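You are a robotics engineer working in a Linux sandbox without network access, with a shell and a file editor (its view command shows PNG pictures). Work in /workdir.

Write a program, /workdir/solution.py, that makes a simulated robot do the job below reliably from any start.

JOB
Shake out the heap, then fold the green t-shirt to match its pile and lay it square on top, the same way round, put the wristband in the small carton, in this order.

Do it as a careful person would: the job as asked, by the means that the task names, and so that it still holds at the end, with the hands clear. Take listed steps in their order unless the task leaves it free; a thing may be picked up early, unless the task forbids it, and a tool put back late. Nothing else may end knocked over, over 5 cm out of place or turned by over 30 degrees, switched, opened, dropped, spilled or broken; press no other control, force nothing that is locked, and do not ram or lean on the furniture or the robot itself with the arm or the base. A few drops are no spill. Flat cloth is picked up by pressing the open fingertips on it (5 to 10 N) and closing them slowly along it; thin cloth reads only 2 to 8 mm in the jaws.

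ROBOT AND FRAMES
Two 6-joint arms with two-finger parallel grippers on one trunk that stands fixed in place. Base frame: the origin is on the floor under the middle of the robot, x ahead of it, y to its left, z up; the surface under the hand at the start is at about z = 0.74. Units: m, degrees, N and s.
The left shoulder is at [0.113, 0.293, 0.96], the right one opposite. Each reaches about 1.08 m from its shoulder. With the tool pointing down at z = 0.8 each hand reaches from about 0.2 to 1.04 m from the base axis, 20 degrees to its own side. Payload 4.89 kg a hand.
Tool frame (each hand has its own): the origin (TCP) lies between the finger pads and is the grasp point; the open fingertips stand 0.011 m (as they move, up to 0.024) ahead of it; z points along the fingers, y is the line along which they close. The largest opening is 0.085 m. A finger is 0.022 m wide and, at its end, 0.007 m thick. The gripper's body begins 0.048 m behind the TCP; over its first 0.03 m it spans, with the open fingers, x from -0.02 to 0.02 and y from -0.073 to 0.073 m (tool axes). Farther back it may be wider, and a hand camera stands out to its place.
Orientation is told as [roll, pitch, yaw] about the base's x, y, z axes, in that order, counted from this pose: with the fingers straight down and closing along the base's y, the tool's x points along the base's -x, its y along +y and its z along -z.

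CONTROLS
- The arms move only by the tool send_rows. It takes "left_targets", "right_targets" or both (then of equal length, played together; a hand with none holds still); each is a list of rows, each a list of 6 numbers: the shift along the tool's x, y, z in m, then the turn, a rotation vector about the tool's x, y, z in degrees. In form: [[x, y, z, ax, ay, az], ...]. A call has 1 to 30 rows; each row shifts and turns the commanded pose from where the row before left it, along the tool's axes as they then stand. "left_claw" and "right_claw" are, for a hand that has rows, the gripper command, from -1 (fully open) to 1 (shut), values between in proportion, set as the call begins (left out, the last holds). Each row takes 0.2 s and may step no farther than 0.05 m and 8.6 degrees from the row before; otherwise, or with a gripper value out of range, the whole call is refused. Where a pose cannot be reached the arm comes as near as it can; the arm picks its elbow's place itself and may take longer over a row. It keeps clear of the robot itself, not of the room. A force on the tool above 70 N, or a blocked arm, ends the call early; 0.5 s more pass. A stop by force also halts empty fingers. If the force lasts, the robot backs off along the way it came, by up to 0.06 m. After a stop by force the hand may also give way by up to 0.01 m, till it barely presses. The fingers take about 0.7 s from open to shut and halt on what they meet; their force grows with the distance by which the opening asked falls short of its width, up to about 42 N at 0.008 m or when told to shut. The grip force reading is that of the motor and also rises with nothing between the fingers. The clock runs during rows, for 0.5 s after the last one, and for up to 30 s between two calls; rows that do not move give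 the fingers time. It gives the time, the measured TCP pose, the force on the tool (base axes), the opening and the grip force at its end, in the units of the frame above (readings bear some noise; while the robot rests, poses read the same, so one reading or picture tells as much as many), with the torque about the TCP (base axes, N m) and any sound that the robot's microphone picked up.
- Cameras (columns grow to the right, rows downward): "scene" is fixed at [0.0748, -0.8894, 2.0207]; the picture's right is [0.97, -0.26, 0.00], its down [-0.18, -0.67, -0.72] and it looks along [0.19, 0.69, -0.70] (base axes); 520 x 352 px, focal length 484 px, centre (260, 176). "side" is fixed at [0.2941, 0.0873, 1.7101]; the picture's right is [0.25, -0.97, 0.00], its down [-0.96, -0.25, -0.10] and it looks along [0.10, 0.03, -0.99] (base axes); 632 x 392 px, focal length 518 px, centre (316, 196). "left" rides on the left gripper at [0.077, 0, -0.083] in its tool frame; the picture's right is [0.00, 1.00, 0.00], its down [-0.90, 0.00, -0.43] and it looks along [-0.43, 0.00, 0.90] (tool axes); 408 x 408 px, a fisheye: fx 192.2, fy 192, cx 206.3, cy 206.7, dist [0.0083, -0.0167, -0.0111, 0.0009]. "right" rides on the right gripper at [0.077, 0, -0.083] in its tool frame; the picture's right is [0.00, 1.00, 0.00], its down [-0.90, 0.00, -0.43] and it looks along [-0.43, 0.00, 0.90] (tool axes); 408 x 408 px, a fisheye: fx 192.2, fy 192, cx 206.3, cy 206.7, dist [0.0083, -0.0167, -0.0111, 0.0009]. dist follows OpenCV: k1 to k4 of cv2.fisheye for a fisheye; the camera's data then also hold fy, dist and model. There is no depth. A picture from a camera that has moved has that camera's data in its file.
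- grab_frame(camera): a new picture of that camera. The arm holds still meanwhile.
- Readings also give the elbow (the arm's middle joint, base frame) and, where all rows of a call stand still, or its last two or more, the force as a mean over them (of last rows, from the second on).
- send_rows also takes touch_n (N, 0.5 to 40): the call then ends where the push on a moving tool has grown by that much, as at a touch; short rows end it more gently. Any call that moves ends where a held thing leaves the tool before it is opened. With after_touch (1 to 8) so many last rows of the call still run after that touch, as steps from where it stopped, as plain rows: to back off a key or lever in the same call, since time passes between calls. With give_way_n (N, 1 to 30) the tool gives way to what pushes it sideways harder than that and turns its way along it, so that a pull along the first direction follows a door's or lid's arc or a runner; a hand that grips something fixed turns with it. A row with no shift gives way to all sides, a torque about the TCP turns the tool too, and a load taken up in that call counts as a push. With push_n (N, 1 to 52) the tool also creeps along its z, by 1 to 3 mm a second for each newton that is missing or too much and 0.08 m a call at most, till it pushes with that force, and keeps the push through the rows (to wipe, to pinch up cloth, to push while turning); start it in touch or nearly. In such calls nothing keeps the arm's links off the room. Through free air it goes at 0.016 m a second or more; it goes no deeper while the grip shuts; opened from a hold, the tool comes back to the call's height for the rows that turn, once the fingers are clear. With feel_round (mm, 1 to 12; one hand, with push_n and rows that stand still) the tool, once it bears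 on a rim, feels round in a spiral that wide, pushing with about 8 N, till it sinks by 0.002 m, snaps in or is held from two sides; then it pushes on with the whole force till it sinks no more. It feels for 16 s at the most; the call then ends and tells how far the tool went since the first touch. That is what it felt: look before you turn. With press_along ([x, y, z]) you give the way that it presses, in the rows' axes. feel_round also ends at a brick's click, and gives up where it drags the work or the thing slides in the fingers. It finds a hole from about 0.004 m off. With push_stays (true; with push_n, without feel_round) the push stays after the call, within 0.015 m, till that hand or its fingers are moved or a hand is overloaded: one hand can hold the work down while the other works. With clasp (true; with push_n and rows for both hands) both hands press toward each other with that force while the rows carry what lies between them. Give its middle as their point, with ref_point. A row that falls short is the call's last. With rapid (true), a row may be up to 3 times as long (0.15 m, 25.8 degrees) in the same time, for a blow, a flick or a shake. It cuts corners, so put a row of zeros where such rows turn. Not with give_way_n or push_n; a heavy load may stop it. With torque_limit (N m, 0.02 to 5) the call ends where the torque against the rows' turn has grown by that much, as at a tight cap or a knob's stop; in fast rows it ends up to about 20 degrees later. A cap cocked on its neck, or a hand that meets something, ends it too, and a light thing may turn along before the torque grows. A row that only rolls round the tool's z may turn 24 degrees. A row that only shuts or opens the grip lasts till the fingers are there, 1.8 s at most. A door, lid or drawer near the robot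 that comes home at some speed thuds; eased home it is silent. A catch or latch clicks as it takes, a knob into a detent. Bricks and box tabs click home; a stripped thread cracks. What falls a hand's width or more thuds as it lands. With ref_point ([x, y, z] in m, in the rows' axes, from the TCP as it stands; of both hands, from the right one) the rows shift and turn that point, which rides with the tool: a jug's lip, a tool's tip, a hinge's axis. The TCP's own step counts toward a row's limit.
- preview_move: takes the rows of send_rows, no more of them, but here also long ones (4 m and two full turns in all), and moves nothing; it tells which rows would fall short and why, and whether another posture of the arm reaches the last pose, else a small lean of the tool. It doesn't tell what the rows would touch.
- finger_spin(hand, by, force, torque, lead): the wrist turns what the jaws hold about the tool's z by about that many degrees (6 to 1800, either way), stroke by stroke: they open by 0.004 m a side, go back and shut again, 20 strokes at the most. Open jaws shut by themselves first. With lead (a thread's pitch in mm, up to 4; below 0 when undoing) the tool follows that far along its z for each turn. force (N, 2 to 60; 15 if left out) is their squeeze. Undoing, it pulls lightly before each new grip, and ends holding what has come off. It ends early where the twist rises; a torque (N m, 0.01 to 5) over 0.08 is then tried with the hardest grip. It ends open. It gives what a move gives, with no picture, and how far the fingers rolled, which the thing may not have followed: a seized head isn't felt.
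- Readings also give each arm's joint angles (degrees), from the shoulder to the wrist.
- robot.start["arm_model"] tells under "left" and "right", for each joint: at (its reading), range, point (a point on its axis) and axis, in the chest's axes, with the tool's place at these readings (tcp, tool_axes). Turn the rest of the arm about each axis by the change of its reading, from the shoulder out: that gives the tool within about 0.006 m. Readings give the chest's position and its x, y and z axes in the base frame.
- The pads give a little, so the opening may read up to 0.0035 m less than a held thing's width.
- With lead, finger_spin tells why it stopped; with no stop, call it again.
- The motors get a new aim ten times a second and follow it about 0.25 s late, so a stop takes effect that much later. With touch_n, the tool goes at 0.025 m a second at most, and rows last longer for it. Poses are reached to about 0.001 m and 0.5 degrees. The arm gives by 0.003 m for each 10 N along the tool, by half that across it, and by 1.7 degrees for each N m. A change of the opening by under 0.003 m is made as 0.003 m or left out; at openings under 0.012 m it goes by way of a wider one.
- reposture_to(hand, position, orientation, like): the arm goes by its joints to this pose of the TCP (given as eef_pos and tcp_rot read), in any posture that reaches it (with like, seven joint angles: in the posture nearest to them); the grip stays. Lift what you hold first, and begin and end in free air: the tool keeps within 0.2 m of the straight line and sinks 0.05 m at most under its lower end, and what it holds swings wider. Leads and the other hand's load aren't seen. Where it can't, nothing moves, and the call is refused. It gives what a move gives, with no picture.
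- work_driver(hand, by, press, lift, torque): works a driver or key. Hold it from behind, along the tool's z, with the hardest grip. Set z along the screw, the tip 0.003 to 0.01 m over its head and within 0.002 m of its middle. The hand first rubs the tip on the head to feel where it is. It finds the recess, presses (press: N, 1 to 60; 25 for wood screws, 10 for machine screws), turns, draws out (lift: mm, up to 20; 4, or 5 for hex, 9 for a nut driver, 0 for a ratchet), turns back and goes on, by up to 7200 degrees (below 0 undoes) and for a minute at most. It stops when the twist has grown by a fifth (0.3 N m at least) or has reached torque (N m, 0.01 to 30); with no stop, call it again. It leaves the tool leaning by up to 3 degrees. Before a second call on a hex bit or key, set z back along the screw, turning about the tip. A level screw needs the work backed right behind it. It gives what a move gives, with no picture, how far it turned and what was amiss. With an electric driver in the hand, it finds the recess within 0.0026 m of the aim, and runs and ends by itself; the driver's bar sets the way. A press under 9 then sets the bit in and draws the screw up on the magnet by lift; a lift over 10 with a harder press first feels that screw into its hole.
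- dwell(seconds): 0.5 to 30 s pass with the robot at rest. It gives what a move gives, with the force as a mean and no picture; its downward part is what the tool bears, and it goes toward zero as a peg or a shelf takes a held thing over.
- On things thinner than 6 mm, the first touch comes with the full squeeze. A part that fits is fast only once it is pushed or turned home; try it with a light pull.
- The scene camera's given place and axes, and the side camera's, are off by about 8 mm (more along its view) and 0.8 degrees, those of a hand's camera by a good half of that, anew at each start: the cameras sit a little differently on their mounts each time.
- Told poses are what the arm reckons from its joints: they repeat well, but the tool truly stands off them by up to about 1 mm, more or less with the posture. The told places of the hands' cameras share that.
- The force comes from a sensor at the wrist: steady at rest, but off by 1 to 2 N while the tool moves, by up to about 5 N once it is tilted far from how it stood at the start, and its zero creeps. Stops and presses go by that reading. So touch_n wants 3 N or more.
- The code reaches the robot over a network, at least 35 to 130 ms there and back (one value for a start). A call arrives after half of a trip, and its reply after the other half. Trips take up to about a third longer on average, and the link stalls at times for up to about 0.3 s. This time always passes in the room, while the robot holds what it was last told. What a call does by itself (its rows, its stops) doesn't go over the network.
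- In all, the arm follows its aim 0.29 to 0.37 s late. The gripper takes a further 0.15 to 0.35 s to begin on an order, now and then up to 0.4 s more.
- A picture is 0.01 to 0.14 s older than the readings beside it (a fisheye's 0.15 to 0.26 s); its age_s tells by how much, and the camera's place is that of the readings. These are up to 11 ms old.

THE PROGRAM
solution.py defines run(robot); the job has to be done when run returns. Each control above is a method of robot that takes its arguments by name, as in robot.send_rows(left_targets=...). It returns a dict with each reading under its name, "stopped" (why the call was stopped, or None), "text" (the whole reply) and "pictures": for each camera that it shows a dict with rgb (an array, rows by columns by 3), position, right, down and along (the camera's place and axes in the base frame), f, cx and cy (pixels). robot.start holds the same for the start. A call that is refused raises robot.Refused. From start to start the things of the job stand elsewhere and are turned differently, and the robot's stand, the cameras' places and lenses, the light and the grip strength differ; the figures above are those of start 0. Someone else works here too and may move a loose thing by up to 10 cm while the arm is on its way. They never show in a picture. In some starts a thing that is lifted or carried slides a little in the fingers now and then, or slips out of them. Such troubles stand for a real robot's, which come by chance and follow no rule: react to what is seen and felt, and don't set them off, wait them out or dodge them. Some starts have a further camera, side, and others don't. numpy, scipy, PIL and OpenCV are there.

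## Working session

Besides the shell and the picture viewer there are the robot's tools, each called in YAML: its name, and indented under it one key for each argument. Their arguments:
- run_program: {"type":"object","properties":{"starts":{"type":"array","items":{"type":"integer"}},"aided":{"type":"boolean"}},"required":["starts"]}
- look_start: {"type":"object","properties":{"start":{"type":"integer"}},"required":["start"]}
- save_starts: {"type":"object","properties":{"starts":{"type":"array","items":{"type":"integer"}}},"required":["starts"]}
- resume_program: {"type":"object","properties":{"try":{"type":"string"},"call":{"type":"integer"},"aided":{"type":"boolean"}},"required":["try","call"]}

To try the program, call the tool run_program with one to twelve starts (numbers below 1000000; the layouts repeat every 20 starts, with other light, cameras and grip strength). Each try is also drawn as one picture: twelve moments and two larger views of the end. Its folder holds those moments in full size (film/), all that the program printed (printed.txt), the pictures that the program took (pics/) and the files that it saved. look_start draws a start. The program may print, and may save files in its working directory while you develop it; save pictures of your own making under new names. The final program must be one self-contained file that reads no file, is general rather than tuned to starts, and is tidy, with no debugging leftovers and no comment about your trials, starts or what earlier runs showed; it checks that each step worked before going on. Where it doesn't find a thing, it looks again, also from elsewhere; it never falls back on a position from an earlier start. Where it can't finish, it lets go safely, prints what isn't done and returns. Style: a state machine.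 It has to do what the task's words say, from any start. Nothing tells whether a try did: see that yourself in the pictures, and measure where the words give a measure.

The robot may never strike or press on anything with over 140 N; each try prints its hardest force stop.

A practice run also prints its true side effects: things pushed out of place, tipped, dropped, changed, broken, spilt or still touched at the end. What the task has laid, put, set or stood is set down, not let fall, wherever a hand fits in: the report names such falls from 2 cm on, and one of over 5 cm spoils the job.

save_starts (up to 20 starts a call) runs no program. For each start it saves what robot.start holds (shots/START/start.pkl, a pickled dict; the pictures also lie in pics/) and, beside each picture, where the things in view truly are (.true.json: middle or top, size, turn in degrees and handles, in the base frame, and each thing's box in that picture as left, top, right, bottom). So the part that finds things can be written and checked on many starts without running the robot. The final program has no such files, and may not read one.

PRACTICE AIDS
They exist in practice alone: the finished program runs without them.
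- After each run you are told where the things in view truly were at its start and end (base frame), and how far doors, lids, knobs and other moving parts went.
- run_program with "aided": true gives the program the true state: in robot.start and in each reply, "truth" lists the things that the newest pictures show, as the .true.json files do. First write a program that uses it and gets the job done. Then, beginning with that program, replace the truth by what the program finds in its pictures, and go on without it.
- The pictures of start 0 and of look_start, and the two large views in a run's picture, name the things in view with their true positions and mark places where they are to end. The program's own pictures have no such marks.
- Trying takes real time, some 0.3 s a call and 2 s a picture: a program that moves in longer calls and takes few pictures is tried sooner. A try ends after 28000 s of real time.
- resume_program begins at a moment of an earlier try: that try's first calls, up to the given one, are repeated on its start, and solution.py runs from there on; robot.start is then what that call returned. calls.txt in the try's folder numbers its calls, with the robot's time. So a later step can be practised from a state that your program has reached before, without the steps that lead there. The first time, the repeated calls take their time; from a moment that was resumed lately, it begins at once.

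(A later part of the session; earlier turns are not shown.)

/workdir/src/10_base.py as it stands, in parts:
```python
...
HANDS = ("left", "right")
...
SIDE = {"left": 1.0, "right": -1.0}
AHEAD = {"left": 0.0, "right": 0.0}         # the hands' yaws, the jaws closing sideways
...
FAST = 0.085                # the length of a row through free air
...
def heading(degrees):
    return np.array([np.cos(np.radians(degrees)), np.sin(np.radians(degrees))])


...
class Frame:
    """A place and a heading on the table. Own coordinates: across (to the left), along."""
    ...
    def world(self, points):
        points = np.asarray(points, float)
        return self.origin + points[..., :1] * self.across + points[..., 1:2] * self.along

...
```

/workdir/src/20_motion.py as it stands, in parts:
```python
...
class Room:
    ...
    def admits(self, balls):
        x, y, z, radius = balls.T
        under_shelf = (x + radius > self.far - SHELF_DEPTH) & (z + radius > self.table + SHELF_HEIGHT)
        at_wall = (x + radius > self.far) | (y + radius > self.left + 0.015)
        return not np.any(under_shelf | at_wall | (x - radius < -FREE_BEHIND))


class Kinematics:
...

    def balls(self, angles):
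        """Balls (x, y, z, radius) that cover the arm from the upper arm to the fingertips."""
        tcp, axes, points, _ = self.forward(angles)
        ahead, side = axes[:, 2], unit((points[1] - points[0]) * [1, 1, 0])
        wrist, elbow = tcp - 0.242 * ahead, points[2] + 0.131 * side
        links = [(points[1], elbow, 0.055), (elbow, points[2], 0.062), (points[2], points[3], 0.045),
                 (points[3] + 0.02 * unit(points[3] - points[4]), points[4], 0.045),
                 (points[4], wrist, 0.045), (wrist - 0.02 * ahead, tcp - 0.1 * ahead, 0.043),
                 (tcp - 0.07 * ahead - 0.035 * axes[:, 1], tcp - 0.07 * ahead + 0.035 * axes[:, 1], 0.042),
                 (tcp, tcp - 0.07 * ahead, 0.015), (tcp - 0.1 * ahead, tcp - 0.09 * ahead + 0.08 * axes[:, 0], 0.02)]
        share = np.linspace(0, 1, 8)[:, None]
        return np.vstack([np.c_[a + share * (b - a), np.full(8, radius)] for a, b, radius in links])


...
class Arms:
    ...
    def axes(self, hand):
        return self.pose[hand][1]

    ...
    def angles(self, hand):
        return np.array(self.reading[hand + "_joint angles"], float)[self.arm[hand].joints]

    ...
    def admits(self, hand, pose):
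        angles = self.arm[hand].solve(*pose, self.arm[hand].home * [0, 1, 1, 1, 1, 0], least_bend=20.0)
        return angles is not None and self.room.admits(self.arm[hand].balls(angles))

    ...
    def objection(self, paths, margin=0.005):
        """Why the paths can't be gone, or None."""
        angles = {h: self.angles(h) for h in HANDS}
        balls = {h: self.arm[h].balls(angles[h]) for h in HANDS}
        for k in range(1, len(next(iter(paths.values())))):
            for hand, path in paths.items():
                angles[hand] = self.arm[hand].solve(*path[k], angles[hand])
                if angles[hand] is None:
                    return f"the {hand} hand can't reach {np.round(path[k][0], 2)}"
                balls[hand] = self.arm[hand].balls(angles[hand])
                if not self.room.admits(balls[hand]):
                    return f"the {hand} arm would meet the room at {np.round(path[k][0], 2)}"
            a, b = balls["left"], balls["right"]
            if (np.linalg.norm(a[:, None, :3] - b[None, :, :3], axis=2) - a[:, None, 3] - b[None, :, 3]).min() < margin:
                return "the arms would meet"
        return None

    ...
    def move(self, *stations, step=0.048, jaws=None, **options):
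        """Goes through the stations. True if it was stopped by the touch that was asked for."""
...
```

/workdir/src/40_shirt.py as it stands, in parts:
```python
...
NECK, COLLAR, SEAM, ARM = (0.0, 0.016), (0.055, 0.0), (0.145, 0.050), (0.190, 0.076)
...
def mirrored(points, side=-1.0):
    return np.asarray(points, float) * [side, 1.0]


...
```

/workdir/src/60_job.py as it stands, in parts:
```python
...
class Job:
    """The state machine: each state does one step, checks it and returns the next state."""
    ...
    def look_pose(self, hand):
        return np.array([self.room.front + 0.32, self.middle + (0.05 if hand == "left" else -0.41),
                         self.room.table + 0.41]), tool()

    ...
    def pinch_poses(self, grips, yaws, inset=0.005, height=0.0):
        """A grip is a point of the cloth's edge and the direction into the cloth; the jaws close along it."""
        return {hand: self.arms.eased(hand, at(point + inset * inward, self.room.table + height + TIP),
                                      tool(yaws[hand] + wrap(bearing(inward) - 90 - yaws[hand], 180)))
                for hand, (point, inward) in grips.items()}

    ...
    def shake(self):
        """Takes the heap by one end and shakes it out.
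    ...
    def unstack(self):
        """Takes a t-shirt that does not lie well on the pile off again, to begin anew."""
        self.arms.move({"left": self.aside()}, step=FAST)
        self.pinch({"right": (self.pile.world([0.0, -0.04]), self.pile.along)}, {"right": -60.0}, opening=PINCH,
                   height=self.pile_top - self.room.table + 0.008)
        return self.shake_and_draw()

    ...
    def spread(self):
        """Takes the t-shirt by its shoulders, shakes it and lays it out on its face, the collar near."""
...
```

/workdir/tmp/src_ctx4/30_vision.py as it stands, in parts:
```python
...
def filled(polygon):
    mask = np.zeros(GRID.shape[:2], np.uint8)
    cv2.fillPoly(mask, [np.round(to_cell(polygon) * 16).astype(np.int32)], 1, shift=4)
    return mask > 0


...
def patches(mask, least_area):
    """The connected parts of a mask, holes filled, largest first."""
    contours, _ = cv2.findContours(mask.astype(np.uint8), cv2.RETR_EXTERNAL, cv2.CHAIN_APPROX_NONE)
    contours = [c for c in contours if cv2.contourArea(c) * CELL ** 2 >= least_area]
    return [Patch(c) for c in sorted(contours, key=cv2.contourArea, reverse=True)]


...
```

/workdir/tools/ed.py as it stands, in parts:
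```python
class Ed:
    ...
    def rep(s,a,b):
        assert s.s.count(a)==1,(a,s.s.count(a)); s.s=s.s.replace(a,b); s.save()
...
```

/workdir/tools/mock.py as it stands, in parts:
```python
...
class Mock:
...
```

```bash
cd /workdir; sed -n 1,290p src/60_job.py
```

```text
# ----------------------------------------------------------------------- job

class Job:
    """The state machine: each state does one step, checks it and returns the next state."""

    def __init__(self, robot):
        self.room = Room()
        self.arms = Arms(robot, self.room)
        self.middle = 0.0                   # y of the middle of the free room on the table
        self.things = np.zeros((0, 2))      # outlines that the fingers keep away from
        self.held = np.zeros((0, 2))        # where the hands last held the cloth
        self.pile = self.pile_size = self.pile_top = None
        self.view = self.shirt = self.layout = self.carton = None
        self.grips, self.sides = {}, []     # the pinches and the folds that come next
        self.tries, self.spreads = Counter(), 0
        self.steps_done = 0

    def run(self):
        state = self.survey
        state = self.resumed(state)  #DEV
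        while state:
            self.tries[state.__name__] += 1
            self.checkpoint(state)  #DEV
            if state.__name__ in ("shake", "unstack") and self.arms.reading["time_s"] > TIME_CAP: break  #DEV
            if self.tries[state.__name__] > PATIENCE.get(state.__name__, 8):
                break
            try:
                state = state()
            except Setback as setback:
                print(f"{state.__name__}: {setback}")
                say("SETBACK", setback)  #DEV
                self.let_go()
                state = self.survey if self.pile_top is None else self.assess if self.steps_done < 3 else self.take_band
        self.let_go()
        print("Not done: " + "; ".join(STEPS[self.steps_done:]) if STEPS[self.steps_done:] else "Done.")

    # ------------------------------------------------------------ moves

    def look_pose(self, hand):
        return np.array([self.room.front + 0.32, self.middle + (0.05 if hand == "left" else -0.41),
                         self.room.table + 0.41]), tool()

    def aside(self):
        """Where the left hand waits while the right one works in the middle."""
        return np.array([self.room.near + 0.28, self.middle + 0.33, self.room.table + 0.36]), tool()

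    def withdraw(self, *hands):
        """Takes the hands up and to where their cameras overlook the table."""
        arms = self.arms
        clear = [{h: arms.eased(h, np.maximum(arms.position(h), least), arms.axes(h)) for h in hands}
                 for least in ([0.0, -1.0, self.room.table + 0.12], [0.4, -1.0, self.room.table + 0.2])]
        arms.move(*clear, {h: self.look_pose(h) for h in hands}, step=FAST)

    def let_go(self):
        """Sets down what the hands hold and takes them clear, as far as that can be done."""
        arms = self.arms
        holding = [hand for hand in HANDS if arms.holds(hand)]
        if holding:
            with suppress(Setback):
                for height, touch in ((0.12, {}), (0.035, {"touch_n": 6.0})):
                    arms.move({hand: arms.eased(hand, at(arms.position(hand), min(arms.position(hand)[2], self.room.table + height)),
                                                arms.axes(hand)) for hand in holding}, **touch)
        if arms.gripping:
            with suppress(Setback):
                widest = max(arms.opening(hand) for hand in arms.gripping)
                arms.set_jaws(list(arms.gripping), min(max(PINCH, widest + 0.012), MAX_OPENING))
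        for hands in (HANDS, HANDS[:1], HANDS[1:], HANDS[:1]):
            if any(np.linalg.norm(arms.position(h) - self.look_pose(h)[0]) > 0.01 for h in hands):
                with suppress(Setback):
                    self.withdraw(*hands)

    def pinch_poses(self, grips, yaws, inset=0.005, height=0.0):
        """A grip is a point of the cloth's edge and the direction into the cloth; the jaws close along it."""
        return {hand: self.arms.eased(hand, at(point + inset * inward, self.room.table + height + TIP),
                                      tool(yaws[hand] + wrap(bearing(inward) - 90 - yaws[hand], 180)))
                for hand, (point, inward) in grips.items()}

    def pinch(self, grips, yaws=AHEAD, opening=0.035, inset=0.005, height=0.0):
        """Pinches edges of the cloth, and tries once more, further in, with a hand that stays empty."""
        arms = self.arms
        for attempt in range(2):
            poses = self.pinch_poses(grips, yaws, inset + 0.01 * attempt, height - 0.001 * attempt)
            arms.move(*descent(poses, 0.04 if attempt else 0.11), jaws={hand: opening for hand in grips})
            arms.set_jaws(grips, 0.0, gripping=True)
            grips = {hand: grip for hand, grip in grips.items() if not arms.holds(hand)}
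            if not grips:
                return
            arms.move(arms.shifted(grips, 0.04 * UP))
        raise Setback("the cloth was missed")

    def check_grip(self, *hands):
        if not all(self.arms.holds(hand) for hand in hands):
            raise Setback("it slipped out of the fingers")

    def release(self, *hands):
        self.check_grip(*hands)
        self.arms.set_jaws(hands, PINCH)
        self.withdraw(*hands)

    def abreast(self, centre, z, span, yaws, lean=0.0, turned=0.0):
        """Both hands side by side on a level line."""
        half = heading(90 + turned) * span / 2
        return {hand: self.arms.eased(hand, at(centre + SIDE[hand] * half, z),
                                      tool(yaws[hand] + turned, heading(turned), lean)) for hand in HANDS}

    def stretch(self, centre, z, span, yaws, longest):
        """Parts the hands till the cloth between them is taut, and gives their distance."""
        arms = self.arms
        while span < longest:
            span += 0.015
            arms.move(self.abreast(centre, z, span, yaws))
            self.check_grip(*HANDS)
            if (arms.force("right") - arms.force("left"))[1] > 2 * TAUT:
                break
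        return span

    def arc(self, starts, targets, way, lean):
        """The stations that carry pinched edges over the cloth to their targets, which lie toward way."""
        stations = []
        for share, rise, tilt in ((0.12, 0.4, 0.0), (0.4, 0.8, 0.3), (0.65, 0.7, 0.7), (0.9, 0.25, 1.0), (1.0, 0.0, 1.0)):
            stations.append({})
            for hand, (start, axes) in starts.items():
                start = start + TIP * axes[:, 2]
                path = targets[hand] - start
                skew = wrap(bearing(axes[:, 1]) - bearing(way), 180)
                axes = leant(turn(UP, -2 * skew * share) @ axes, -way, tilt * lean)
                tip = start + share * path + (0.008 * (1 - share) + rise * np.linalg.norm(path) / 2) * UP
                stations[-1][hand] = self.arms.eased(hand, tip - TIP * axes[:, 2], axes)
        return stations

    def turn_over(self, targets, way, lean):
        """Lays the pinched edges down at their targets and slips off them."""
        arms = self.arms
        upright = {hand: tool(bearing(arms.axes(hand)[:, 1]) - 90) for hand in HANDS}
        arms.move(*self.arc(arms.pose, targets, way, lean), step=0.035)
        self.check_grip(*HANDS)
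        arms.set_jaws(HANDS, 0.02)
        arms.move(*({hand: arms.eased(hand, *pose) for hand, pose in arms.shifted(HANDS, by).items()}
                    for by in (at(0.03 * way, 0.025), at(0.035 * way, 0.05))), step=0.03)
        arms.move({hand: arms.eased(hand, arms.position(hand) + at(-0.04 * way, 0.05), upright[hand]) for hand in HANDS}, step=FAST)
        self.withdraw(*HANDS)

    def shake_and_draw(self):
        """Shakes what the right hand holds and draws it out along the table, to find its lowest end."""
        arms, room = self.arms, self.room
        self.spreads = 0
        top = np.array([0.55, 0.0, room.table + 0.55])
        stations = [{"right": arms.eased("right", *arms.shifted(["right"], 0.15 * UP)["right"])},
                    {"right": (top, tool()), "step": FAST}, {"rows": 1}]
        for drop in (0.1, 0.0) * 2:
            stations += [{"right": (top - drop * UP, tool()), "step": 0.12}, {"rows": 1}]
        arms.move(*stations)
        self.check_grip("right")
        self.steps_done = 0
        end = np.array([room.near + 0.47, self.middle - 0.41, room.table + 0.05])
        arms.move({"right": (end, tool()), "left": self.look_pose("left")})
        self.check_grip("right")
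        shirt = self.find_shirt()
        point = shirt.outline[np.argmax(np.linalg.norm(shirt.outline - end[:2], axis=1))]
        self.grips = {"left": (point, unit(shirt.inward(point) + unit(end[:2] - point)))}
        say("line", np.linalg.norm(point - end[:2]).round(3))  #DEV
        if np.linalg.norm(point - end[:2]) > 0.41:
            return self.pull_apart
        self.held = end[None, :2]
        self.release("right")
        return self.assess

    # ------------------------------------------------------------ looks

    def look(self, hand="left", height=0.003):
        self.view = TopView(self.arms.picture(hand), self.room.table + height)
        return self.view

    def on_table(self):
        return (GRID[..., 0] > self.room.near + 0.006) & (GRID[..., 1] < self.room.left - 0.006)

    def find_pile(self):
        """Looks for the pile from above, and keeps a frame at its middle that heads toward the collar."""
        view = self.look("right", (self.pile_top or self.room.table + 0.04) - self.room.table)
        for patch in sorted(patches(view.cloth(), 0.03), key=lambda patch: patch.centre[1]):
            frame, size = boxed(patch.outline)
            alike = max(size) < 0.29 if self.pile_top is None else np.abs(size - self.pile_size).max() < 0.012
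            if alike and patch.area > 0.82 * np.prod(size) and patch.centre[1] < self.middle - 0.2:
                self.pile, self.pile_size = frame, size if self.pile_top is None else self.pile_size
                say("pile", frame.origin.round(3), round(frame.angle, 1), size.round(3), [(t["centre"], t["yaw"] + 90) for t in self.arms.truth or [] if t["name"].startswith("folded")])  #DEV
                return True
        return False

    def find_room(self, view):
        """Finds the middle of the free room between the pile and the other things in a view."""
        things = patches((band_mask(view) | carton_mask(view)) & self.on_table(), 0.001)
        if things:
            self.things = np.vstack([view.raised(thing.outline[::4], self.room.table + 0.05) for thing in things])
            self.middle = (self.things[:, 1].min() + corners(self.pile, self.pile_size)[:, 1].max()) / 2
        return bool(things)

    def find_shirt(self, hand="left", height=0.003):
        """The largest piece of cloth in a camera's view that is not the pile."""
        view = self.look(hand, height)
        rim = corners(self.pile, self.pile_size + 0.012)
        hull = cv2.convexHull(np.vstack([rim, view.lowered(rim, self.pile_top)]).astype(np.float32))[:, 0]
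        found = patches(grown(grown(view.cloth() & ~filled(hull), -0.004), 0.004), 0.008)
        self.shirt = found[0] if found else None
        self.draw()  #DEV
        if not found:
            raise Setback("the t-shirt is not in view")
        return self.shirt

    def find_thing(self, mask_of, least_area, name):
        """A thing in the left camera's view, as the hull of its outline at half its height."""
        view = self.look("left", 0.025)
        mask = mask_of(view) & self.on_table()
        if self.arms.holds("left"):
            mask &= ~view.behind(self.arms.position("left") - 0.01 * UP, 0.05)
        found = patches(grown(grown(mask, -0.002), 0.002), least_area)
        if not found:
            raise Setback(f"the {name} is not in view")
        hull = cv2.convexHull(found[0].outline.astype(np.float32))[:, 0]
        self.shirt = None; self.draw(hull, name=name)  #DEV
        say(name, patches(filled(hull), 0)[0].centre.round(3), boxed(hull)[1].round(3), round(boxed(hull)[0].angle), [t.get("centre") for t in self.arms.truth or [] if name in t["name"]])  #DEV
        return patches(filled(hull), 0)[0]

    def height_at(self, hand, point, expected):
        """Feels for the height of what lies under a point."""
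        arms = self.arms
        arms.move({hand: (at(point, expected + TIP + 0.03), tool())}, step=FAST, jaws={hand: 0.0})
        if not arms.move({hand: (at(point, expected + TIP - 0.03), tool())}, step=0.003, touch_n=4.0):
            raise Setback("nothing was felt")
        return arms.position(hand)[2] - SHUT_TIP + GIVE * arms.force(hand)[2]

    def clearance(self, points):
        """How far points lie from the pile, the other things and the table's near edge."""
        from_pile = (np.abs(self.pile.own(points)) - self.pile_size / 2).max(1)
        from_things = np.linalg.norm(points[:, None] - self.things, axis=2).min(1)
        return np.minimum.reduce([from_pile, from_things, points[:, 0] - self.room.near + 0.02])

    # ------------------------------------------------------------ states

    def survey(self):
        """Finds the table, the pile and the free room between it and the other things."""
        arms, room = self.arms, self.room
        self.middle = (-0.04, 0.03, -0.1)[(self.tries["survey"] - 1) % 3]
        arms.move({h: self.look_pose(h) for h in HANDS}, step=FAST, jaws={h: MAX_OPENING for h in HANDS})
        view = self.look()
        room.near, room.left = table_edges(view)
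        room.far = room.near + TABLE_DEPTH
        if not (self.find_pile() and self.find_room(view)):
            return self.survey
        above = self.view
        arms.move(arms.shifted(["right"], [0.0, 0.17, 0.0]), step=FAST)
        top = height_between(above, self.look("right", 0.04), corners(self.pile, 0.8 * self.pile_size))
        room.table = self.height_at("right", [room.near + 0.48, self.middle - 0.15], room.table)
        self.pile_top = max(top, room.table + LEAST_PILE)
        self.withdraw(*HANDS)
        say("room", vars(room), "middle", self.middle, "left", self.things[:, 1].min(), "pile top", top)  #DEV
        return self.assess

    def assess(self):
        """Looks how the t-shirt lies and chooses the next step toward having it flat and on its face."""
        self.find_pile()
        try:
            shirt = self.find_shirt()
            self.find_room(self.view)
        except Setback:
            if self.steps_done == 2:
                return self.inspect
            shirt = self.find_shirt("right")
        self.steps_done = 0
        frame, costs, shoulders = find_shoulders(shirt)
        face_up = len(print_of(self.view, shirt)) * CELL ** 2 > 0.0004
        known = shirt.area > 0.07 and costs @ SHOULDER_WEIGHTS < 2.42
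        self.draw(frame.world(traced(NECKLINE + [SEAM])[0]), print_of(self.view, shirt)[::20].reshape(-1, 2), name="a")  #DEV
        say("assess area %.3f" % shirt.area, "costs", costs.round(2), round(costs @ SHOULDER_WEIGHTS, 2), frame.origin.round(3), round(frame.angle), "face_up", face_up)  #DEV
        if shirt.area > 0.14 and not face_up:
            self.layout = spread_layout(shirt, frame.origin)
            if self.layout.is_flat():
                self.sides, self.steps_done = [1, -1], 1
                return self.fold_side
        if known and not face_up and abs(frame.angle) < 62 and self.spreads < 2:
            self.grips = {hand: (shirt.nearest(shoulder.world(mirrored(np.subtract(SEAM, COLLAR), SIDE[hand]))), shoulder.along)
                          for hand, shoulder in zip(HANDS, shoulders)}
            return self.spread
        self.grips = {"right": self.loose_end(frame.world(mirrored([HEM, ARM], 1 if face_up else -1)) if known else [])}
        return self.shake

    def loose_end(self, wanted):
        """A far, sharp end of the cloth that the right hand can pinch: near a wanted point, else one not held last."""
        shirt, outline = self.shirt, self.shirt.outline
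        sharp = np.array([np.mean(shirt.distance(point + RING) > 0) for point in outline])
        fresh = np.linalg.norm(outline[:, None] - self.held, axis=2).min(1, initial=1.0) > 0.12
```

```bash
cd /workdir; sed -n 290,560p src/60_job.py
```

```text
        fresh = np.linalg.norm(outline[:, None] - self.held, axis=2).min(1, initial=1.0) > 0.12
        merit = np.linalg.norm(outline - shirt.centre, axis=1) + 0.15 * sharp + fresh + 8 * (self.clearance(outline) > 0.04)
        for point, reach, worth in zip(wanted, (0.11, 0.05), (4, 2)):
            merit += worth * (np.linalg.norm(outline - point, axis=1) < reach)
        for _ in range(6):
            point = outline[np.argmax(merit)]
            if self.arms.admits("right", self.pinch_poses({"right": (point, shirt.inward(point))}, AHEAD)["right"]):
                break
            merit[np.linalg.norm(outline - point, axis=1) < 0.06] -= 20
        return point, shirt.inward(point)

    def shake(self):
        """Takes the heap by one end and shakes it out.

        Whether the cloth will come to lie on its face depends on which of its sides the right hand takes."""
        self.arms.move({"left": self.aside()}, step=FAST)
        self.held = np.vstack([self.held, self.grips["right"][0]])
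        self.pinch(self.grips, opening=PINCH, inset=0.01)
        return self.shake_and_draw()

    def unstack(self):
        """Takes a t-shirt that does not lie well on the pile off again, to begin anew."""
        self.arms.move({"left": self.aside()}, step=FAST)
        self.pinch({"right": (self.pile.world([0.0, -0.04]), self.pile.along)}, {"right": -60.0}, opening=PINCH,
                   height=self.pile_top - self.room.table + 0.008)
        return self.shake_and_draw()

    def pull_apart(self):
        """Takes the end that hung lowest in the other hand, and lays the cloth down taut."""
        arms, room = self.arms, self.room
        self.pinch(self.grips)
        span = np.linalg.norm(arms.position("left") - arms.position("right")) + 0.01
        y, high = self.middle - 0.03, room.table + 0.42
        centre = np.array([room.front + 0.20, y])
        arms.move(arms.shifted(HANDS, 0.15 * UP), self.abreast(centre, high, span, AHEAD))
        span = self.stretch(centre, high, span, AHEAD, 0.58)
        arms.move(self.abreast([room.front + 0.11, y], high - 0.04, span, AHEAD), {"rows": 1},
                  self.abreast([room.front + 0.44, y], room.table + 0.07, span, AHEAD),
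                  self.abreast([room.front + 0.50, y], room.table + 0.035, span, AHEAD))
        self.held = np.array([arms.position(hand)[:2] for hand in HANDS])
        self.release(*HANDS)
        return self.assess

    def spread(self):
        """Takes the t-shirt by its shoulders, shakes it and lays it out on its face, the collar near."""
        arms, room = self.arms, self.room
        self.spreads += 1
        line = self.grips["left"][0] - self.grips["right"][0]
        turned = wrap(bearing(line) - 90)
        self.pinch(self.grips, {hand: INWARD[hand] + turned for hand in HANDS})
        self.held = np.zeros((0, 2))
        centre, high, span = np.array([room.near + 0.33, self.middle]), room.table + 0.5, np.linalg.norm(line) - 0.01
        arms.move(arms.shifted(HANDS, 0.12 * UP), self.abreast(centre, high - 0.2, span, INWARD, turned=turned / 2),
                  self.abreast(centre, high, span, INWARD))
        span = self.stretch(centre, high, span, INWARD, span + 0.08)
        say("span", round(span, 3), round(np.linalg.norm(line), 3))  #DEV
        stations = []
        for swing in (0.05, -0.05, 0.05, 0.0):
            stations += [dict(self.abreast(centre + [swing, 0], high - abs(swing), span, INWARD), step=0.13), {"rows": 1}]
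        arms.move(*stations, {"rows": 3})
        self.check_grip(*HANDS)
        arms.move(*(self.abreast([x, self.middle], room.table + z, span, INWARD, lean) for x, z, lean in (
            (room.near + 0.44, 0.48, 45), (room.front + 0.60, 0.46, 56),
            (room.front + 0.16, 0.07, 10), (room.front + 0.10, 0.033, 0))))
        self.release(*HANDS)
        return self.assess

    def fold_side(self):
        """Folds one side in, by its sleeve and near its corner of the hem."""
        layout, side = self.layout, self.sides.pop(0)
        frame, half = layout.frame, self.pile_size[0] / 2 + WIDER
        crease = Frame(frame.world([side * half, 0.06]), frame.angle - side * TAPER)
        way, along = -side * frame.across, layout.end(side * 0.14) - 0.045
        ends = np.array([layout.cuff(side), frame.world([side * layout.edge(side, along), along])])
        ends[0] += way * np.clip(0.035 - self.clearance(ends[:1])[0], 0.0, 0.04)
        self.draw(ends, name="g")  #DEV
        goals = crease.world(mirrored(crease.own(ends)) + mirrored(FOLD_ALLOWANCE, side))
        heights = self.room.table + np.array([0.02 if self.sides else 0.03, 0.012])
        for hands, margin in ((HANDS[::side], 0.03), (HANDS[::-side], 0.03), (HANDS[::side], 0.0)):
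            grips = {hand: (end, way) for hand, end in zip(hands, ends)}
            targets = {hand: at(goal, height) for hand, goal, height in zip(hands, goals, heights)}
            poses = self.pinch_poses(grips, AHEAD)
            if self.arms.can(*descent(poses, 0.11), *self.arc(poses, targets, way, 45), margin=margin):
                break
        say("hands", hands)  #DEV
        self.pinch(grips)
        self.turn_over(targets, way, 45)
        shirt, (across, along) = self.find_shirt(), layout.outline.T
        stays = (side * across < 0) | ((side * across < half - 0.05) & (along > 0.3))
        self.layout = layout = Layout(shirt, snapped(shirt, frame, layout.outline[stays][::3]))
        alongs = np.arange(0.06, 0.45, 0.02)
        errors = [layout.edge(side, along) for along in alongs] - (half - np.tan(np.radians(TAPER)) * (alongs - 0.06))
        say("moved", (layout.frame.origin - frame.origin).round(3), round(layout.frame.angle - frame.angle, 1), "crease", round(half, 3), (1000 * errors).round().astype(int).tolist())  #DEV
        if STOP_AFTER == "sides" and not self.sides: return None  #DEV
        if np.abs(errors).max() > 0.022:
            raise Setback("the side is not folded straight")
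        return self.fold_side if self.sides else self.fold_hem

    def fold_hem(self):
        """Folds the hem up to the shoulders."""
        layout = folded_layout(self.find_shirt())
        frame = layout.frame
        say("strip", frame.origin.round(3), round(frame.angle, 1), layout.size.round(3), round(layout.patch.area / np.prod(layout.size), 3))  #DEV
        ends = np.array([[across, layout.end(across)] for across in (HEM_SPAN / 2, -HEM_SPAN / 2)])
        goals = ends * [1, -1] + [0.0, ends[:, 1].mean() + layout.outline[:, 1].min() + HEM_SHORT]
        self.pinch({hand: (end, -frame.along) for hand, end in zip(HANDS, frame.world(ends))},
                   INWARD, opening=PINCH, inset=0.01, height=0.001)
        self.turn_over({hand: at(goal, self.room.table + 0.022) for hand, goal in zip(HANDS, frame.world(goals))},
                       -frame.along, 25)
        return self.stack

    def stack(self):
        """Takes the folded t-shirt by its fold and draws it onto the pile, so that its front comes up."""
        arms, room = self.arms, self.room
        if not self.find_pile():
            raise Setback("the pile is not in view")
        arms.move({"left": self.aside(), "right": (at([room.front + 0.25, self.middle], room.table + 0.36), tool())}, step=FAST)
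        layout = folded_layout(self.find_shirt("right", 0.016))
        frame, length = layout.frame, layout.size[1]
        self.draw(corners(frame, layout.size), name="p")  #DEV
        say("package", frame.origin.round(3), round(frame.angle, 1), layout.size.round(3), round(layout.patch.area / np.prod(layout.size), 3))  #DEV
        usual, farthest = layout.reaches()
        say("sticks", (farthest - usual).round(3))  #DEV
        if np.abs(layout.size - self.pile_size).max() > 0.026 or layout.patch.area < 0.83 * np.prod(layout.size):
            raise Setback("the t-shirt is not folded square")
        self.steps_done = 2
        across = {hand: SIDE[hand] * FOLD_SPAN / 2 for hand in HANDS}
        self.pinch({hand: (frame.world([across[hand], layout.end(across[hand])]), -frame.along) for hand in HANDS},
                   INWARD, opening=0.04, inset=0.008, height=0.002)

        def holding(place, along, z, splays=(20, 20), lean=0.0):
            """The middles of the pads at a place, the fingers splayed toward each other and leant toward the robot."""
            poses, slant = {}, np.sin(np.radians(lean))
            for hand, splay in zip(HANDS, splays):
                inward = -SIDE[hand] * place.across
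                axes = leant(tool(place.angle + INWARD[hand], -place.along, lean), inward, splay)
                pads = at(place.world([across[hand], along + 0.012 * slant]), z + 0.02 * slant)
                poses[hand] = arms.eased(hand, pads - TIP / 2 * axes[:, 2], axes, inward)
            return poses

        pile, top, end = self.pile, self.pile_top, END - length / 2
        hanging, low = top + length + 0.02, (25, 0)
        arms.move(holding(frame, length / 2 - 0.03, room.table + 0.07, (0, 0)), holding(frame, 0.02, hanging - 0.08, (10, 10)),
                  holding(frame, 0.04, hanging), holding(pile, length / 2 + 0.03, hanging), {"rows": 3})
        self.check_grip(*HANDS)
        for hand in HANDS: self.debug(hand)  #DEV
        for lean in range(5, 46, 5):
            laying = [holding(pile, length / 2 + 0.01, hanging - 0.045), holding(pile, 0.0, top + 0.01 + length / 2, (20, 10), lean / 2),
                      holding(pile, end + 0.03, top + 0.06, low, lean), holding(pile, end, top + 0.03, low, lean)]
            back = np.sin(np.radians(lean - 10))
            leaving = [holding(pile, end + 0.035 * back, top + 0.06, low, lean), holding(pile, end + 0.02 + 0.08 * back, top + 0.1, low, lean),
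                       holding(pile, 0.05, top + 0.16, low)]
            if arms.can(*laying, *leaving, margin=0.024):
                break
        say("lean", lean)  #DEV
        arms.move(*laying, step=0.03)
        self.check_grip(*HANDS)
        arms.set_jaws(HANDS, 0.028)
        arms.move(*leaving, step=0.025)
        self.withdraw(*HANDS)
        return self.inspect

    def inspect(self):
        """Checks from above that the t-shirt lies square on the pile, front up."""
        view = self.look("right", self.pile_top - self.room.table + 0.012)
        self.shirt = stack = min(patches(view.cloth(), 0.03), key=lambda patch: np.linalg.norm(patch.centre - self.pile.origin))
        usual, farthest = Layout(stack, self.pile).reaches()
        printed = self.pile.own(print_of(view, stack))
        self.draw(corners(self.pile, self.pile_size), print_of(view, stack)[::20].reshape(-1, 2), name="i")  #DEV
        beyond = farthest - np.tile(self.pile_size / 2, 2)
        say("beyond l f r n", beyond.round(3), "sticks", (farthest - usual).round(3), "print", len(printed), printed.mean(0).round(3) if len(printed) else "")  #DEV
        self.judge()  #DEV
        if (np.any(beyond > [0.018, 0.022] * 2) or (farthest - usual).max() > 0.013
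                or len(printed) * CELL ** 2 < 0.001 or np.abs(printed.mean(0) - [0, -0.025]).max() > 0.02):
            return self.unstack
        self.steps_done = 3
        return self.take_band

    def overlook(self):
        """Looks for the carton and the wristband, from a different place at each try."""
        position, axes = self.aside()
        shift = ([0, 0, 0], [0.08, -0.08, 0.05], [-0.04, -0.2, 0.05])[(self.tries["take_band"] - 1) % 3]
        self.arms.move({"left": (position + shift, axes)}, step=FAST, jaws={"left": MAX_OPENING})
        return self.find_thing(carton_mask, 0.004, "carton"), self.find_thing(band_mask, 0.0008, "wristband")

    def take_band(self):
        """Takes the wristband from above, with the fingers on the sides that are clear of the carton."""
        arms, room = self.arms, self.room
        self.carton, band = self.overlook()
        place = band.centre
        for _ in range(4):
            yaw = max(range(-90, 91, 15), key=lambda yaw: min(0.04, *np.abs(self.carton.distance(
                place + 0.05 * np.outer([1, -1], heading(yaw + 90))))) - 1e-4 * abs(yaw))
            arms.move({"left": (at(place, room.table + 0.13), tool(yaw))}, step=FAST)
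            aimed, place = place, self.find_thing(band_mask, 0.0008, "wristband").centre
            if np.linalg.norm(place - aimed) < 0.012:
                break
        arms.move({"left": (at(place, room.table + 0.08), tool(yaw))})
        if arms.move({"left": (at(place, room.table + 0.03), tool(yaw))}, step=0.005, touch_n=6.0):
            raise Setback("a finger came down on something")
        arms.set_jaws(["left"], 0.0, gripping=True)
        arms.move(arms.shifted(["left"], 0.1 * UP))
        self.check_grip("left")
        return self.put_band

    def put_band(self):
        """Sets the wristband down in the middle of the carton."""
        arms, room = self.arms, self.room
        frame, size = boxed(self.carton.outline)
        for _ in range(4):
            arms.move({"left": (at(frame.origin + [0.11, 0.0], room.table + 0.22), tool())})
            self.check_grip("left")
            aimed, (frame, size) = frame.origin, boxed(self.find_thing(carton_mask, 0.004, "carton").outline)
            if np.linalg.norm(frame.origin - aimed) < 0.02:
                break
        axes = tool(frame.angle if size[0] > size[1] else wrap(frame.angle + 90, 180))
        arms.move({"left": (at(frame.origin, room.table + 0.115), axes)})
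        arms.move({"left": (at(frame.origin, room.table + 0.026), axes)}, step=0.005, touch_n=4.0)
        if arms.position("left")[2] > room.table + 0.068:
            arms.move(arms.shifted(["left"], 0.06 * UP))
            return self.put_band
        arms.set_jaws(["left"], min(arms.opening("left") + 0.012, MAX_OPENING))
        arms.move(arms.shifted(["left"], 0.14 * UP))
        carton, band = self.overlook()
        if carton.distance(band.centre[None])[0] > -0.015:
            return self.take_band
        self.steps_done = 4
        return None

    def resumed(self, state):  #DEV
        import glob  #DEV
        start = self.arms.reading  #DEV
        self.number = int(np.argmin(np.linalg.norm(np.array(LAYOUTS) - start["left_eef_pos"], axis=1)))  #DEV
        chosen = variant(self.number, start["time_s"] > 0.5); globals().update(chosen); say("variant", chosen)  #DEV
        if start["time_s"] > 0.5:  #DEV
            for name in sorted(glob.glob("/workdir/runs/%s*pkl" % (RESUME_FROM or "*/ck_")))[::-1]:  #DEV
                key = pickle.load(open(name, "rb"))  #DEV
                if RESUME_FROM in name and (RESUME_STATE or abs(key[0] - start["time_s"]) < 1.5 and np.allclose(key[1], start["left_eef_pos"] + start["right_eef_pos"], atol=0.002)):  #DEV
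                    say("resumed from", name)  #DEV
                    vars(self.room).update(key[3]); vars(self).update({k: Frame(*v[1:]) if isinstance(v, tuple) and isinstance(v[0], str) else v for k, v in key[4].items()})  #DEV
                    self.tries = Counter(); self.arms.truth = None  #DEV
                    return getattr(self, RESUME_STATE or {"fold_side": "assess", "spread": "assess", "shake": "assess"}.get(key[2], key[2]))  #DEV
            raise RuntimeError("no checkpoint")  #DEV
        return state  #DEV

    def checkpoint(self, state):  #DEV
        r = self.arms.reading  #DEV
        say("==", state.__name__, "t", r["time_s"], "calls", self.arms.calls)  #DEV
        keep = {k: ("F", v.origin, v.angle) if isinstance(v, Frame) else v for k, v in vars(self).items() if k not in ("room", "arms", "view", "shirt", "shoulders", "tries", "layout", "carton")}  #DEV
        pickle.dump((r["time_s"], list(r["left_eef_pos"]) + list(r["right_eef_pos"]), state.__name__, vars(self.room), keep), open("ck_%03d.pkl" % self.arms.calls, "wb"))  #DEV

    def judge(self):  #DEV
        T = {t["name"]: t for t in (self.arms.truth or [])[::-1]}  #DEV
        if "green t-shirt" in T and "folded green t-shirt" in T:  #DEV
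            p, t = T["folded green t-shirt"], T["green t-shirt"]; f = Frame(p["centre"], p["yaw"] + 90); mm = lambda x: (1000 * f.own(x)).round().astype(int).tolist()  #DEV
            say("TRUE pile", p["centre"], p["yaw"] + 90, "centre", mm(t["centre"]), "corners", mm(t["corners"]), "neck", mm(t["neck"]), "z", t["centre"][2], t["top_z"], t["neck"][2], "own", mm(t["own_corners"]))  #DEV

    def debug(self, camera):  #DEV
        self.arms.picture(camera)  #DEV

    def draw(self, *marks, name=""):  #DEV
        im = np.clip(self.view.colour[:, :, ::-1] * 200, 0, 255).astype("u1").copy()  #DEV
        T = [t for t in self.arms.truth or [] if t["name"] == "green t-shirt"]  #DEV
        if T: say("   truth", {k: v for k, v in T[0].items() if k not in ("box", "name", "corners")})  #DEV
        for pts, col, rad in ([(self.shirt.outline[::3], (255, 0, 0), 0)] if self.shirt else []) + [(m, (0, 0, 255), 1) for m in marks] + [(np.array(t["own_corners"] + [t["neck"]])[:, :2], (0, 255, 255), 2) for t in T if "own_corners" in t]:  #DEV
            for p in np.atleast_2d(to_cell(pts)): cv2.circle(im, (int(round(p[0])), int(round(p[1]))), rad, col, -1)  #DEV
        cv2.imwrite("v%03d%s.png" % (self.arms.calls, name), im[70:490, 140:690])  #DEV


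def run(robot):
    Job(robot).run()
```

```bash
cd /workdir; cat tools/ed.py; cat tools/mock.py; cat tmp/t14.py; cat tmp/t15.py; ls tools tmp
```

```text
class Ed:
    def __init__(s,p): s.p='/workdir/src/'+p; s.s=open(s.p).read()
    def rep(s,a,b):
        assert s.s.count(a)==1,(a,s.s.count(a)); s.s=s.s.replace(a,b); s.save()
    def between(s,a,b,new):
        assert s.s.count(a)==1,(a,s.s.count(a))
        i=s.s.index(a); j=s.s.index(b,i); s.s=s.s[:i]+new+s.s[j:]; s.save()
    def save(s): open(s.p,'w').write(s.s)
# kinematic mock robot: replays given pictures
import sys,pickle,os,numpy as np
sys.path.insert(0,'/workdir/tools')
from cam import load
from scipy.spatial.transform import Rotation as Rot
G={}; exec(open('/workdir/solution.py').read(),G)
class Mock:
    class Refused(Exception): pass
    def __init__(s,layout,pics):
        s.start=pickle.load(open(f'/workdir/shots/{layout}/start.pkl','rb')); s.r={k:v for k,v in s.start.items() if k!='pictures'}
        s.A=G['Arms'](s,G['Room']()); s.pose=dict(s.A.pose); s.q={h:s.A.angles(h) for h in G['HANDS']}; s.pics=list(pics); s.t=0
    def reply(s,stop=None):
        for h in s.pose:
            p,R=s.pose[h]; s.r[h+'_eef_pos']=p.tolist(); s.r[h+'_tcp_rot']=Rot.from_matrix(R@G['TOOL_DOWN']).as_euler('xyz',degrees=True).tolist()
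            q=s.q[h]; s.r[h+'_joint angles']=[q[0],q[1],0,*q[2:]]
        s.r['time_s']=s.t; s.r['stopped']=stop; s.r['text']=''; return dict(s.r)
    def send_rows(s,**k):
        stop=None; track={h:[s.q[h]] for h in s.pose}
        for h in s.pose:
            rows=k.get(h+'_targets')
            if not rows: continue
            assert len(rows)<=30
            for r in rows:
                m=3 if k.get('rapid') else 1
                assert np.linalg.norm(r[:3])<=0.05*m and np.linalg.norm(r[3:])<=8.6*m,r
                p,R=s.pose[h]; s.pose[h]=(p+R@r[:3],R@Rot.from_rotvec(r[3:],degrees=True).as_matrix())
                s.q[h]=s.A.arm[h].solve(*s.pose[h],s.q[h]); assert s.q[h] is not None; track[h].append(s.q[h])
                if 'touch_n' in k and s.pose[h][0][2]<(0.8055 if s.pose[h][0][1]<-0.3 and s.pose[h][0][0]<0.62 else 0.765): stop='touch'; break
            if h+'_claw' in k: s.r[h+'_gripper_width']=max((1-k[h+'_claw'])/2*0.085,0.004 if 'touch_n' in k or s.pose[h][0][2]<0.78 else 0)
            n=len(rows)
        s.t+=0.2*n+0.6
        if hasattr(s,'gaps'):
            for i in range(n+1):
                a,b=[s.A.arm[h].balls(track[h][min(i,len(track[h])-1)]) for h in s.pose]
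                s.gaps.append(((np.linalg.norm(a[:,None,:3]-b[None,:,:3],axis=2)-a[:,None,3]-b[None,:,3]).min(),(round(s.t),i,s.pose['left'][0].round(2).tolist())))
        return s.reply(stop)
    def dwell(s,seconds): return s.reply()
    def grab_frame(s,camera):
        r=s.reply(); r['pictures']={camera:load(s.pics.pop(0)) if camera in s.pose else None}; return r
# kinematic dry run of the folding, stacking and band states over extreme layouts
import sys,os,glob,json; sys.path.insert(0,'/workdir/tools')
from mock import *
globals().update(G)
os.chdir('/workdir/tmp/mock')
def poly(fr,half): return patches(filled(fr.world(np.vstack([half,mirrored(half)[::-1]]))),0)[0]
class V: 
    colour=np.zeros(GRID.shape[:2]+(3,))
def trial(near,mid,pile,yaw,ang=0,dy=0):
    for f in glob.glob('*'): os.remove(f)
    global GAP; GAP=[]
    m=Mock(10,[]); m.gaps=GAP; m.grab_frame=lambda camera: dict(pictures={camera:None}); J=Job(m); J.draw=lambda *a,**k:None; J.arms.truth=None
    J.room.near,J.room.far,J.room.left=near,near+0.8,mid+0.59; J.middle=mid
    J.things=np.array([[0.5,mid+0.28]]); J.pile,J.pile_size,J.pile_top=Frame(pile,yaw),np.array([0.209,0.233]),0.781
    J.arms.move({h:J.look_pose(h) for h in HANDS},step=FAST)
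    fr=Frame((J.room.front+0.03,mid+dy),ang); half=np.array(NECKLINE+[SEAM,ARM,CUFF_TOP,CUFF_LOW,ARMPIT,HEM]); strip=np.array(NECKLINE+[(0.105,0.028),(0.105,0.472)])
    flat=poly(fr,half); one=patches(filled(fr.world(np.vstack([strip,mirrored(half)[::-1]]))),0)[0]
    seq=[one,poly(fr,strip),poly(fr,strip),poly(fr,np.array([(0.105,0),(0.105,0.235)]))]
    J.find_shirt=lambda *a: seq.pop(0); J.find_pile=lambda: True
    J.layout=Layout(flat,fr); J.sides=[1,-1]; st=J.fold_side
    try:
        while st.__name__!='inspect': name=st.__name__; st=st()
        res='ok'
    except Setback as e: res=f'{name} {J.sides}: {e}'
    print([round(min(g for g,t in GAP[a:b]),3) for a,b in ((0,len(GAP)),)],min(GAP)[1],near,mid,pile,yaw,ang,res,[l for l in open('log.txt').read().split('\n') if l.startswith(('lean','hands'))])
for a in [(0.18,-0.04,(0.35,-0.429),3),(0.18,-0.04,(0.363,-0.447),7),(0.23,-0.045,(0.41,-0.46),7),(0.18,-0.04,(0.365,-0.44),-5),(0.18,-0.04,(0.365,-0.44),10),(0.23,-0.01,(0.44,-0.42),26),(0.23,-0.04,(0.445,-0.455),-8),(0.285,-0.04,(0.475,-0.46),0),(0.285,0.055,(0.475,-0.35),0),(0.285,0.055,(0.475,-0.35),0,5),(0.285,-0.04,(0.475,-0.46),0,-5)]: trial(*a)
import sys,os,glob; sys.path.insert(0,'/workdir/tools')
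from mock import *
globals().update(G)
os.chdir('/workdir/tmp/mock')
class Sh:
    def nearest(s,p): return p
def job(near,mid):
    m=Mock(10,[]); m.grab_frame=lambda camera: dict(pictures={camera:None}); J=Job(m); J.draw=lambda *a,**k:None; J.arms.truth=None
    J.room.near,J.room.far,J.room.left=near,near+0.8,0.545+(0.1 if mid>0.04 else 0); J.middle=mid
    J.pile,J.pile_size,J.pile_top=Frame((near+0.19,mid-0.41),0),np.array([0.209,0.233]),0.781; J.things=np.array([[near+0.1,mid+0.3]])
    J.arms.move({h:J.look_pose(h) for h in HANDS},step=FAST); return J
for near,mid in ((0.23,-0.034),(0.18,-0.04),(0.285,0.07),(0.285,-0.03)):
    out=[]
    for ang in range(-180,180,30):
        J=job(near,mid); f=Frame(np.array([J.room.front+0.3,mid])-0.13*heading(ang),ang)
        J.shirt=Sh(); J.shoulders=f,[Frame(f.world(mirrored(COLLAR,s)),ang) for s in (1,-1)],False
        try: J.spread(); out.append('ok')
        except Setback as e: out.append(f'{ang}:{e}')
    for L in (0.45,0.58):
        J=job(near,mid); J.shirt=patches(filled(np.array([near+0.25,mid])+np.array([[0,0.1],[0.1,0],[0,-0.15],[-0.1,0]])),0)[0]
        J.find_shirt=lambda: patches(filled(np.array([near+0.47,mid-0.41])+np.array([[0,0],[0.05,0.2],[0.03,L],[-0.05,0.2]])),0)[0]
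        try: J.shake()(); out.append('OK')
        except Setback as e: out.append(f'{L}:{e}')
    J=job(near,mid); J.find_shirt=lambda: patches(filled(np.array([near+0.47,mid-0.41])+np.array([[0,0],[0.05,0.2],[0.03,0.3],[-0.05,0.2]])),0)[0]
    J.arms.holds=lambda h: True
    try: J.unstack(); out.append('UN')
    except Setback as e: out.append(f'un:{e}')
    print(near,mid,out)
P='/workdir/runs/005_start10/pics/'
m=Mock(10,[P+'002_left.png',P+'003_right.png','/workdir/runs/010_start10/pics/134_right.png',P+'012_left.png','/workdir/runs/010_start10/pics/159_right.png']+['/workdir/runs/007_start10/pics/159_left.png']*12); J=Job(m); open('log.txt','w'); st=J.survey(); print(st(),J.inspect()); J.tries['take_band']=1; J.arms.holds=lambda h: True; print(J.take_band()()); print(open('log.txt').read())
tmp:
a.png
b.png
l.txt
m.png
m2.png
mock
o.png
piles.pkl
queue
right.png
scene.png
side.png
src_ctx2
src_ctx3
src_ctx4
t1.py
t10.py
t11.py
t12.py
t13.py
t14.py
t15.py
t16.py
t17.py
t18.py
t19.py
t2.py
t20.py
t21.py
t22.py
t23.py
t3.py
t4.py
t5.py
t6.py
t7.py
t8.py
t9.py
variants.json

tools:
build.py
cam.py
cases.py
clear.py
ed.py
folds.py
kin.py
mock.py
montage.py
q.py
strip.py
tab.py
vis.py
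```

```bash
cd /workdir; cat > tmp/e.py <<'EOF'
import sys; sys.path.insert(0,'/workdir/tools')
from ed import Ed
e=Ed('20_motion.py')
e.rep('''    def balls(self, angles):
        """Balls (x, y, z, radius) that cover the arm from the upper arm to the fingertips."""''','''    def balls(self, angles, body=0.025):
        """Balls (x, y, z, radius) that cover the arm from the upper arm to the fingertips."""''')
e.rep("0.035 * axes[:, 1], 0.042),","0.035 * axes[:, 1], body),")
e.rep('''        balls = {h: self.arm[h].balls(angles[h]) for h in HANDS}
        for k''','''        for k''')
e.rep('''                balls[hand] = self.arm[hand].balls(angles[hand])
                if not self.room.admits(balls[hand]):''','''                if not self.room.admits(self.arm[hand].balls(angles[hand])):''')
e.rep('''            a, b = balls["left"], balls["right"]
''','''            a, b = (self.arm[hand].balls(angles[hand], body=0.042) for hand in HANDS)
''')
EOF
python tmp/e.py; python tools/build.py
cat > tmp/dry.py <<'EOF'
# kinematic dry run of shake / pull_apart / spread / unstack / band over extreme layouts
import sys,os,glob; sys.path.insert(0,'/workdir/tools')
from mock import *
globals().update(G)
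os.chdir('/workdir/tmp/mock')
def job(near,mid,left=None):
    m=Mock(10,[]); m.grab_frame=lambda camera: dict(pictures={camera:None}); J=Job(m); J.draw=lambda *a,**k:None; J.arms.truth=None
    J.room.near,J.room.far,J.room.left=near,near+0.8,left or mid+0.6; J.middle=mid
    J.pile,J.pile_size,J.pile_top=Frame((near+0.19,mid-0.41),0),np.array([0.209,0.233]),0.781; J.things=np.array([[near+0.1,mid+0.3]])
    J.arms.move({h:J.look_pose(h) for h in HANDS},step=FAST); return J
def line(near,mid,L): return lambda *a: patches(filled(np.array([near+0.47,mid-0.41])+np.array([[0,0],[0.05,0.2],[0.03,L],[-0.05,0.2]])),0)[0]
for near,mid,left in ((0.23,-0.034,0.567),(0.18,-0.04,0.567),(0.285,0.07,0.66),(0.285,-0.03,0.567)):
    out=[]
    for ang in (-60,-30,0,30,60):
      for dx in (0.2,0.3,0.42):
        J=job(near,mid,left); f=Frame(np.array([J.room.front+dx,mid])-0.13*heading(ang),ang)
        J.grips={h:(f.world(mirrored(SEAM,SIDE[h])),f.along) for h in HANDS}
        try: J.spread()
        except Setback as e: out.append(f'spread {ang} {dx}:{e}')
    for L in (0.42,0.5,0.58):
        J=job(near,mid,left); J.find_shirt=line(near,mid,L); J.grips={'right':(np.array([near+0.25,mid]),heading(30))}
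        try: J.shake()()
        except Setback as e: out.append(f'pull {L}:{e}')
    for dx in (0.03,0.15,0.35,0.55):
      for dy in (-0.25,0,0.15,0.25,0.32):
        bad=[]
        for ang in range(0,180,30):
            J=job(near,mid,left); J.find_shirt=line(near,mid,0.3); J.grips={'right':(np.array([near+dx,mid+dy]),heading(ang))}
            if not J.arms.admits('right',J.pinch_poses(J.grips,AHEAD)['right']): bad.append(f'{ang}na'); continue
            try: J.shake()
            except Setback as e: bad.append(f'{ang}:{str(e)[4:30]}')
        if bad: out.append(f'shake {dx} {dy}: {bad}')
    J=job(near,mid,left); J.find_shirt=line(near,mid,0.3); J.arms.holds=lambda h: True
    try: J.unstack()
    except Setback as e: out.append(f'un:{e}')
    print(near,mid); print('\n'.join('   '+o for o in out))
EOF
time python tmp/dry.py; python tmp/t14.py
```

```text
1213 lines
0.23 -0.034
   shake 0.03 -0.25: ['0na', '30na', '60na', '90na', '120na', '150na']
   shake 0.15 0.32: ['0:arms would meet', '30:arms would meet', '60:arms would meet', '90:arms would meet', '120:arms would meet', '150:arms would meet']
   shake 0.35 0.25: ['0:arms would meet', '30:arms would meet', '60:arms would meet', '90:arms would meet', '120:arms would meet', '150:arms would meet']
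   shake 0.35 0.32: ['0:arms would meet', '30:arms would meet', '60:arms would meet', '90:arms would meet', '120:arms would meet', '150:arms would meet']
   shake 0.55 0.25: ["150:right hand can't reach [0."]
0.18 -0.04
   shake 0.03 -0.25: ['0na', '30na', '60na', '90na', '120na', '150na']
   shake 0.03 0.32: ['90:arms would meet']
   shake 0.15 -0.25: ['0na', '30na', '60na', '90na', '120na', '150na']
   shake 0.15 0.32: ['0:arms would meet', '30:arms would meet', '60:arms would meet', '90:arms would meet', '120:arms would meet', '150:arms would meet']
   shake 0.35 0.25: ['0:arms would meet', '30:arms would meet', '60:arms would meet', '90:arms would meet', '120:arms would meet', '150:arms would meet']
   shake 0.35 0.32: ['0:arms would meet', '30:arms would meet', '60:arms would meet', '90:arms would meet', '120:arms would meet', '150:arms would meet']
   shake 0.55 -0.25: ['0:right arm would meet the r']
   un:the right hand can't reach [ 0.39 -0.45  0.98]
0.285 0.07
   shake 0.15 0.32: ['0:arms would meet', '30:arms would meet', '60:arms would meet', '90:arms would meet']
   shake 0.35 0.25: ["150:right hand can't reach [0."]
   shake 0.35 0.32: ['0:arms would meet', '30:arms would meet', '60:arms would meet', '90:arms would meet', '120:arms would meet', '150:arms would meet']
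   shake 0.55 0: ["150:right hand can't reach [0."]
   shake 0.55 0.32: ['0na', '30na', '60na', '90na', '120na', '150na']
0.285 -0.03
   shake 0.03 -0.25: ['0na', '30na', '60na', '90na', '120na', '150na']
   shake 0.15 0.32: ['0:arms would meet', '30:arms would meet', '60:arms would meet', '90:arms would meet', '120:arms would meet', '150:arms would meet']
   shake 0.35 0.25: ['0:arms would meet', '30:arms would meet', '60:arms would meet', '90:arms would meet', '120:arms would meet', '150:arms would meet']
   shake 0.35 0.32: ['0:arms would meet', '30:arms would meet', '60:arms would meet', '90:arms would meet', '120:arms would meet', '150:arms would meet']
[np.float64(0.04)] (40, 2, [0.56, 0.01, 1.15]) 0.18 -0.04 (0.35, -0.429) 3 0 ok ["hands ('left', 'right')", "hands ('right', 'left')", 'lean 25']
[np.float64(0.04)] (41, 2, [0.56, 0.01, 1.15]) 0.18 -0.04 (0.363, -0.447) 7 0 ok ["hands ('left', 'right')", "hands ('right', 'left')", 'lean 25']
[np.float64(0.04)] (41, 2, [0.56, 0.0, 1.15]) 0.23 -0.045 (0.41, -0.46) 7 0 ok ["hands ('left', 'right')", "hands ('right', 'left')", 'lean 10']
[np.float64(0.04)] (41, 2, [0.56, 0.01, 1.15]) 0.18 -0.04 (0.365, -0.44) -5 0 ok ["hands ('left', 'right')", "hands ('right', 'left')", 'lean 20']
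[np.float64(0.04)] (41, 2, [0.56, 0.01, 1.15]) 0.18 -0.04 (0.365, -0.44) 10 0 ok ["hands ('left', 'right')", "hands ('right', 'left')", 'lean 25']
[np.float64(0.04)] (40, 2, [0.56, 0.04, 1.15]) 0.23 -0.01 (0.44, -0.42) 26 0 ok ["hands ('left', 'right')", "hands ('right', 'left')", 'lean 5']
[np.float64(0.04)] (41, 2, [0.56, 0.01, 1.15]) 0.23 -0.04 (0.445, -0.455) -8 0 ok ["hands ('left', 'right')", "hands ('right', 'left')", 'lean 5']
[np.float64(0.04)] (41, 2, [0.6, 0.01, 1.15]) 0.285 -0.04 (0.475, -0.46) 0 0 ok ["hands ('left', 'right')", "hands ('right', 'left')", 'lean 5']
[np.float64(0.04)] (40, 2, [0.6, 0.11, 1.15]) 0.285 0.055 (0.475, -0.35) 0 0 ok ["hands ('left', 'right')", "hands ('right', 'left')", 'lean 5']
[np.float64(0.039)] (41, 3, [0.61, 0.1, 1.15]) 0.285 0.055 (0.475, -0.35) 0 5 ok ["hands ('left', 'right')", "hands ('right', 'left')", 'lean 5']
[np.float64(0.039)] (41, 3, [0.6, 0.01, 1.15]) 0.285 -0.04 (0.475, -0.46) 0 -5 ok ["hands ('left', 'right')", "hands ('right', 'left')", 'lean 5']
real	1m12.680s
user	1m12.434s
sys	0m0.443s
```

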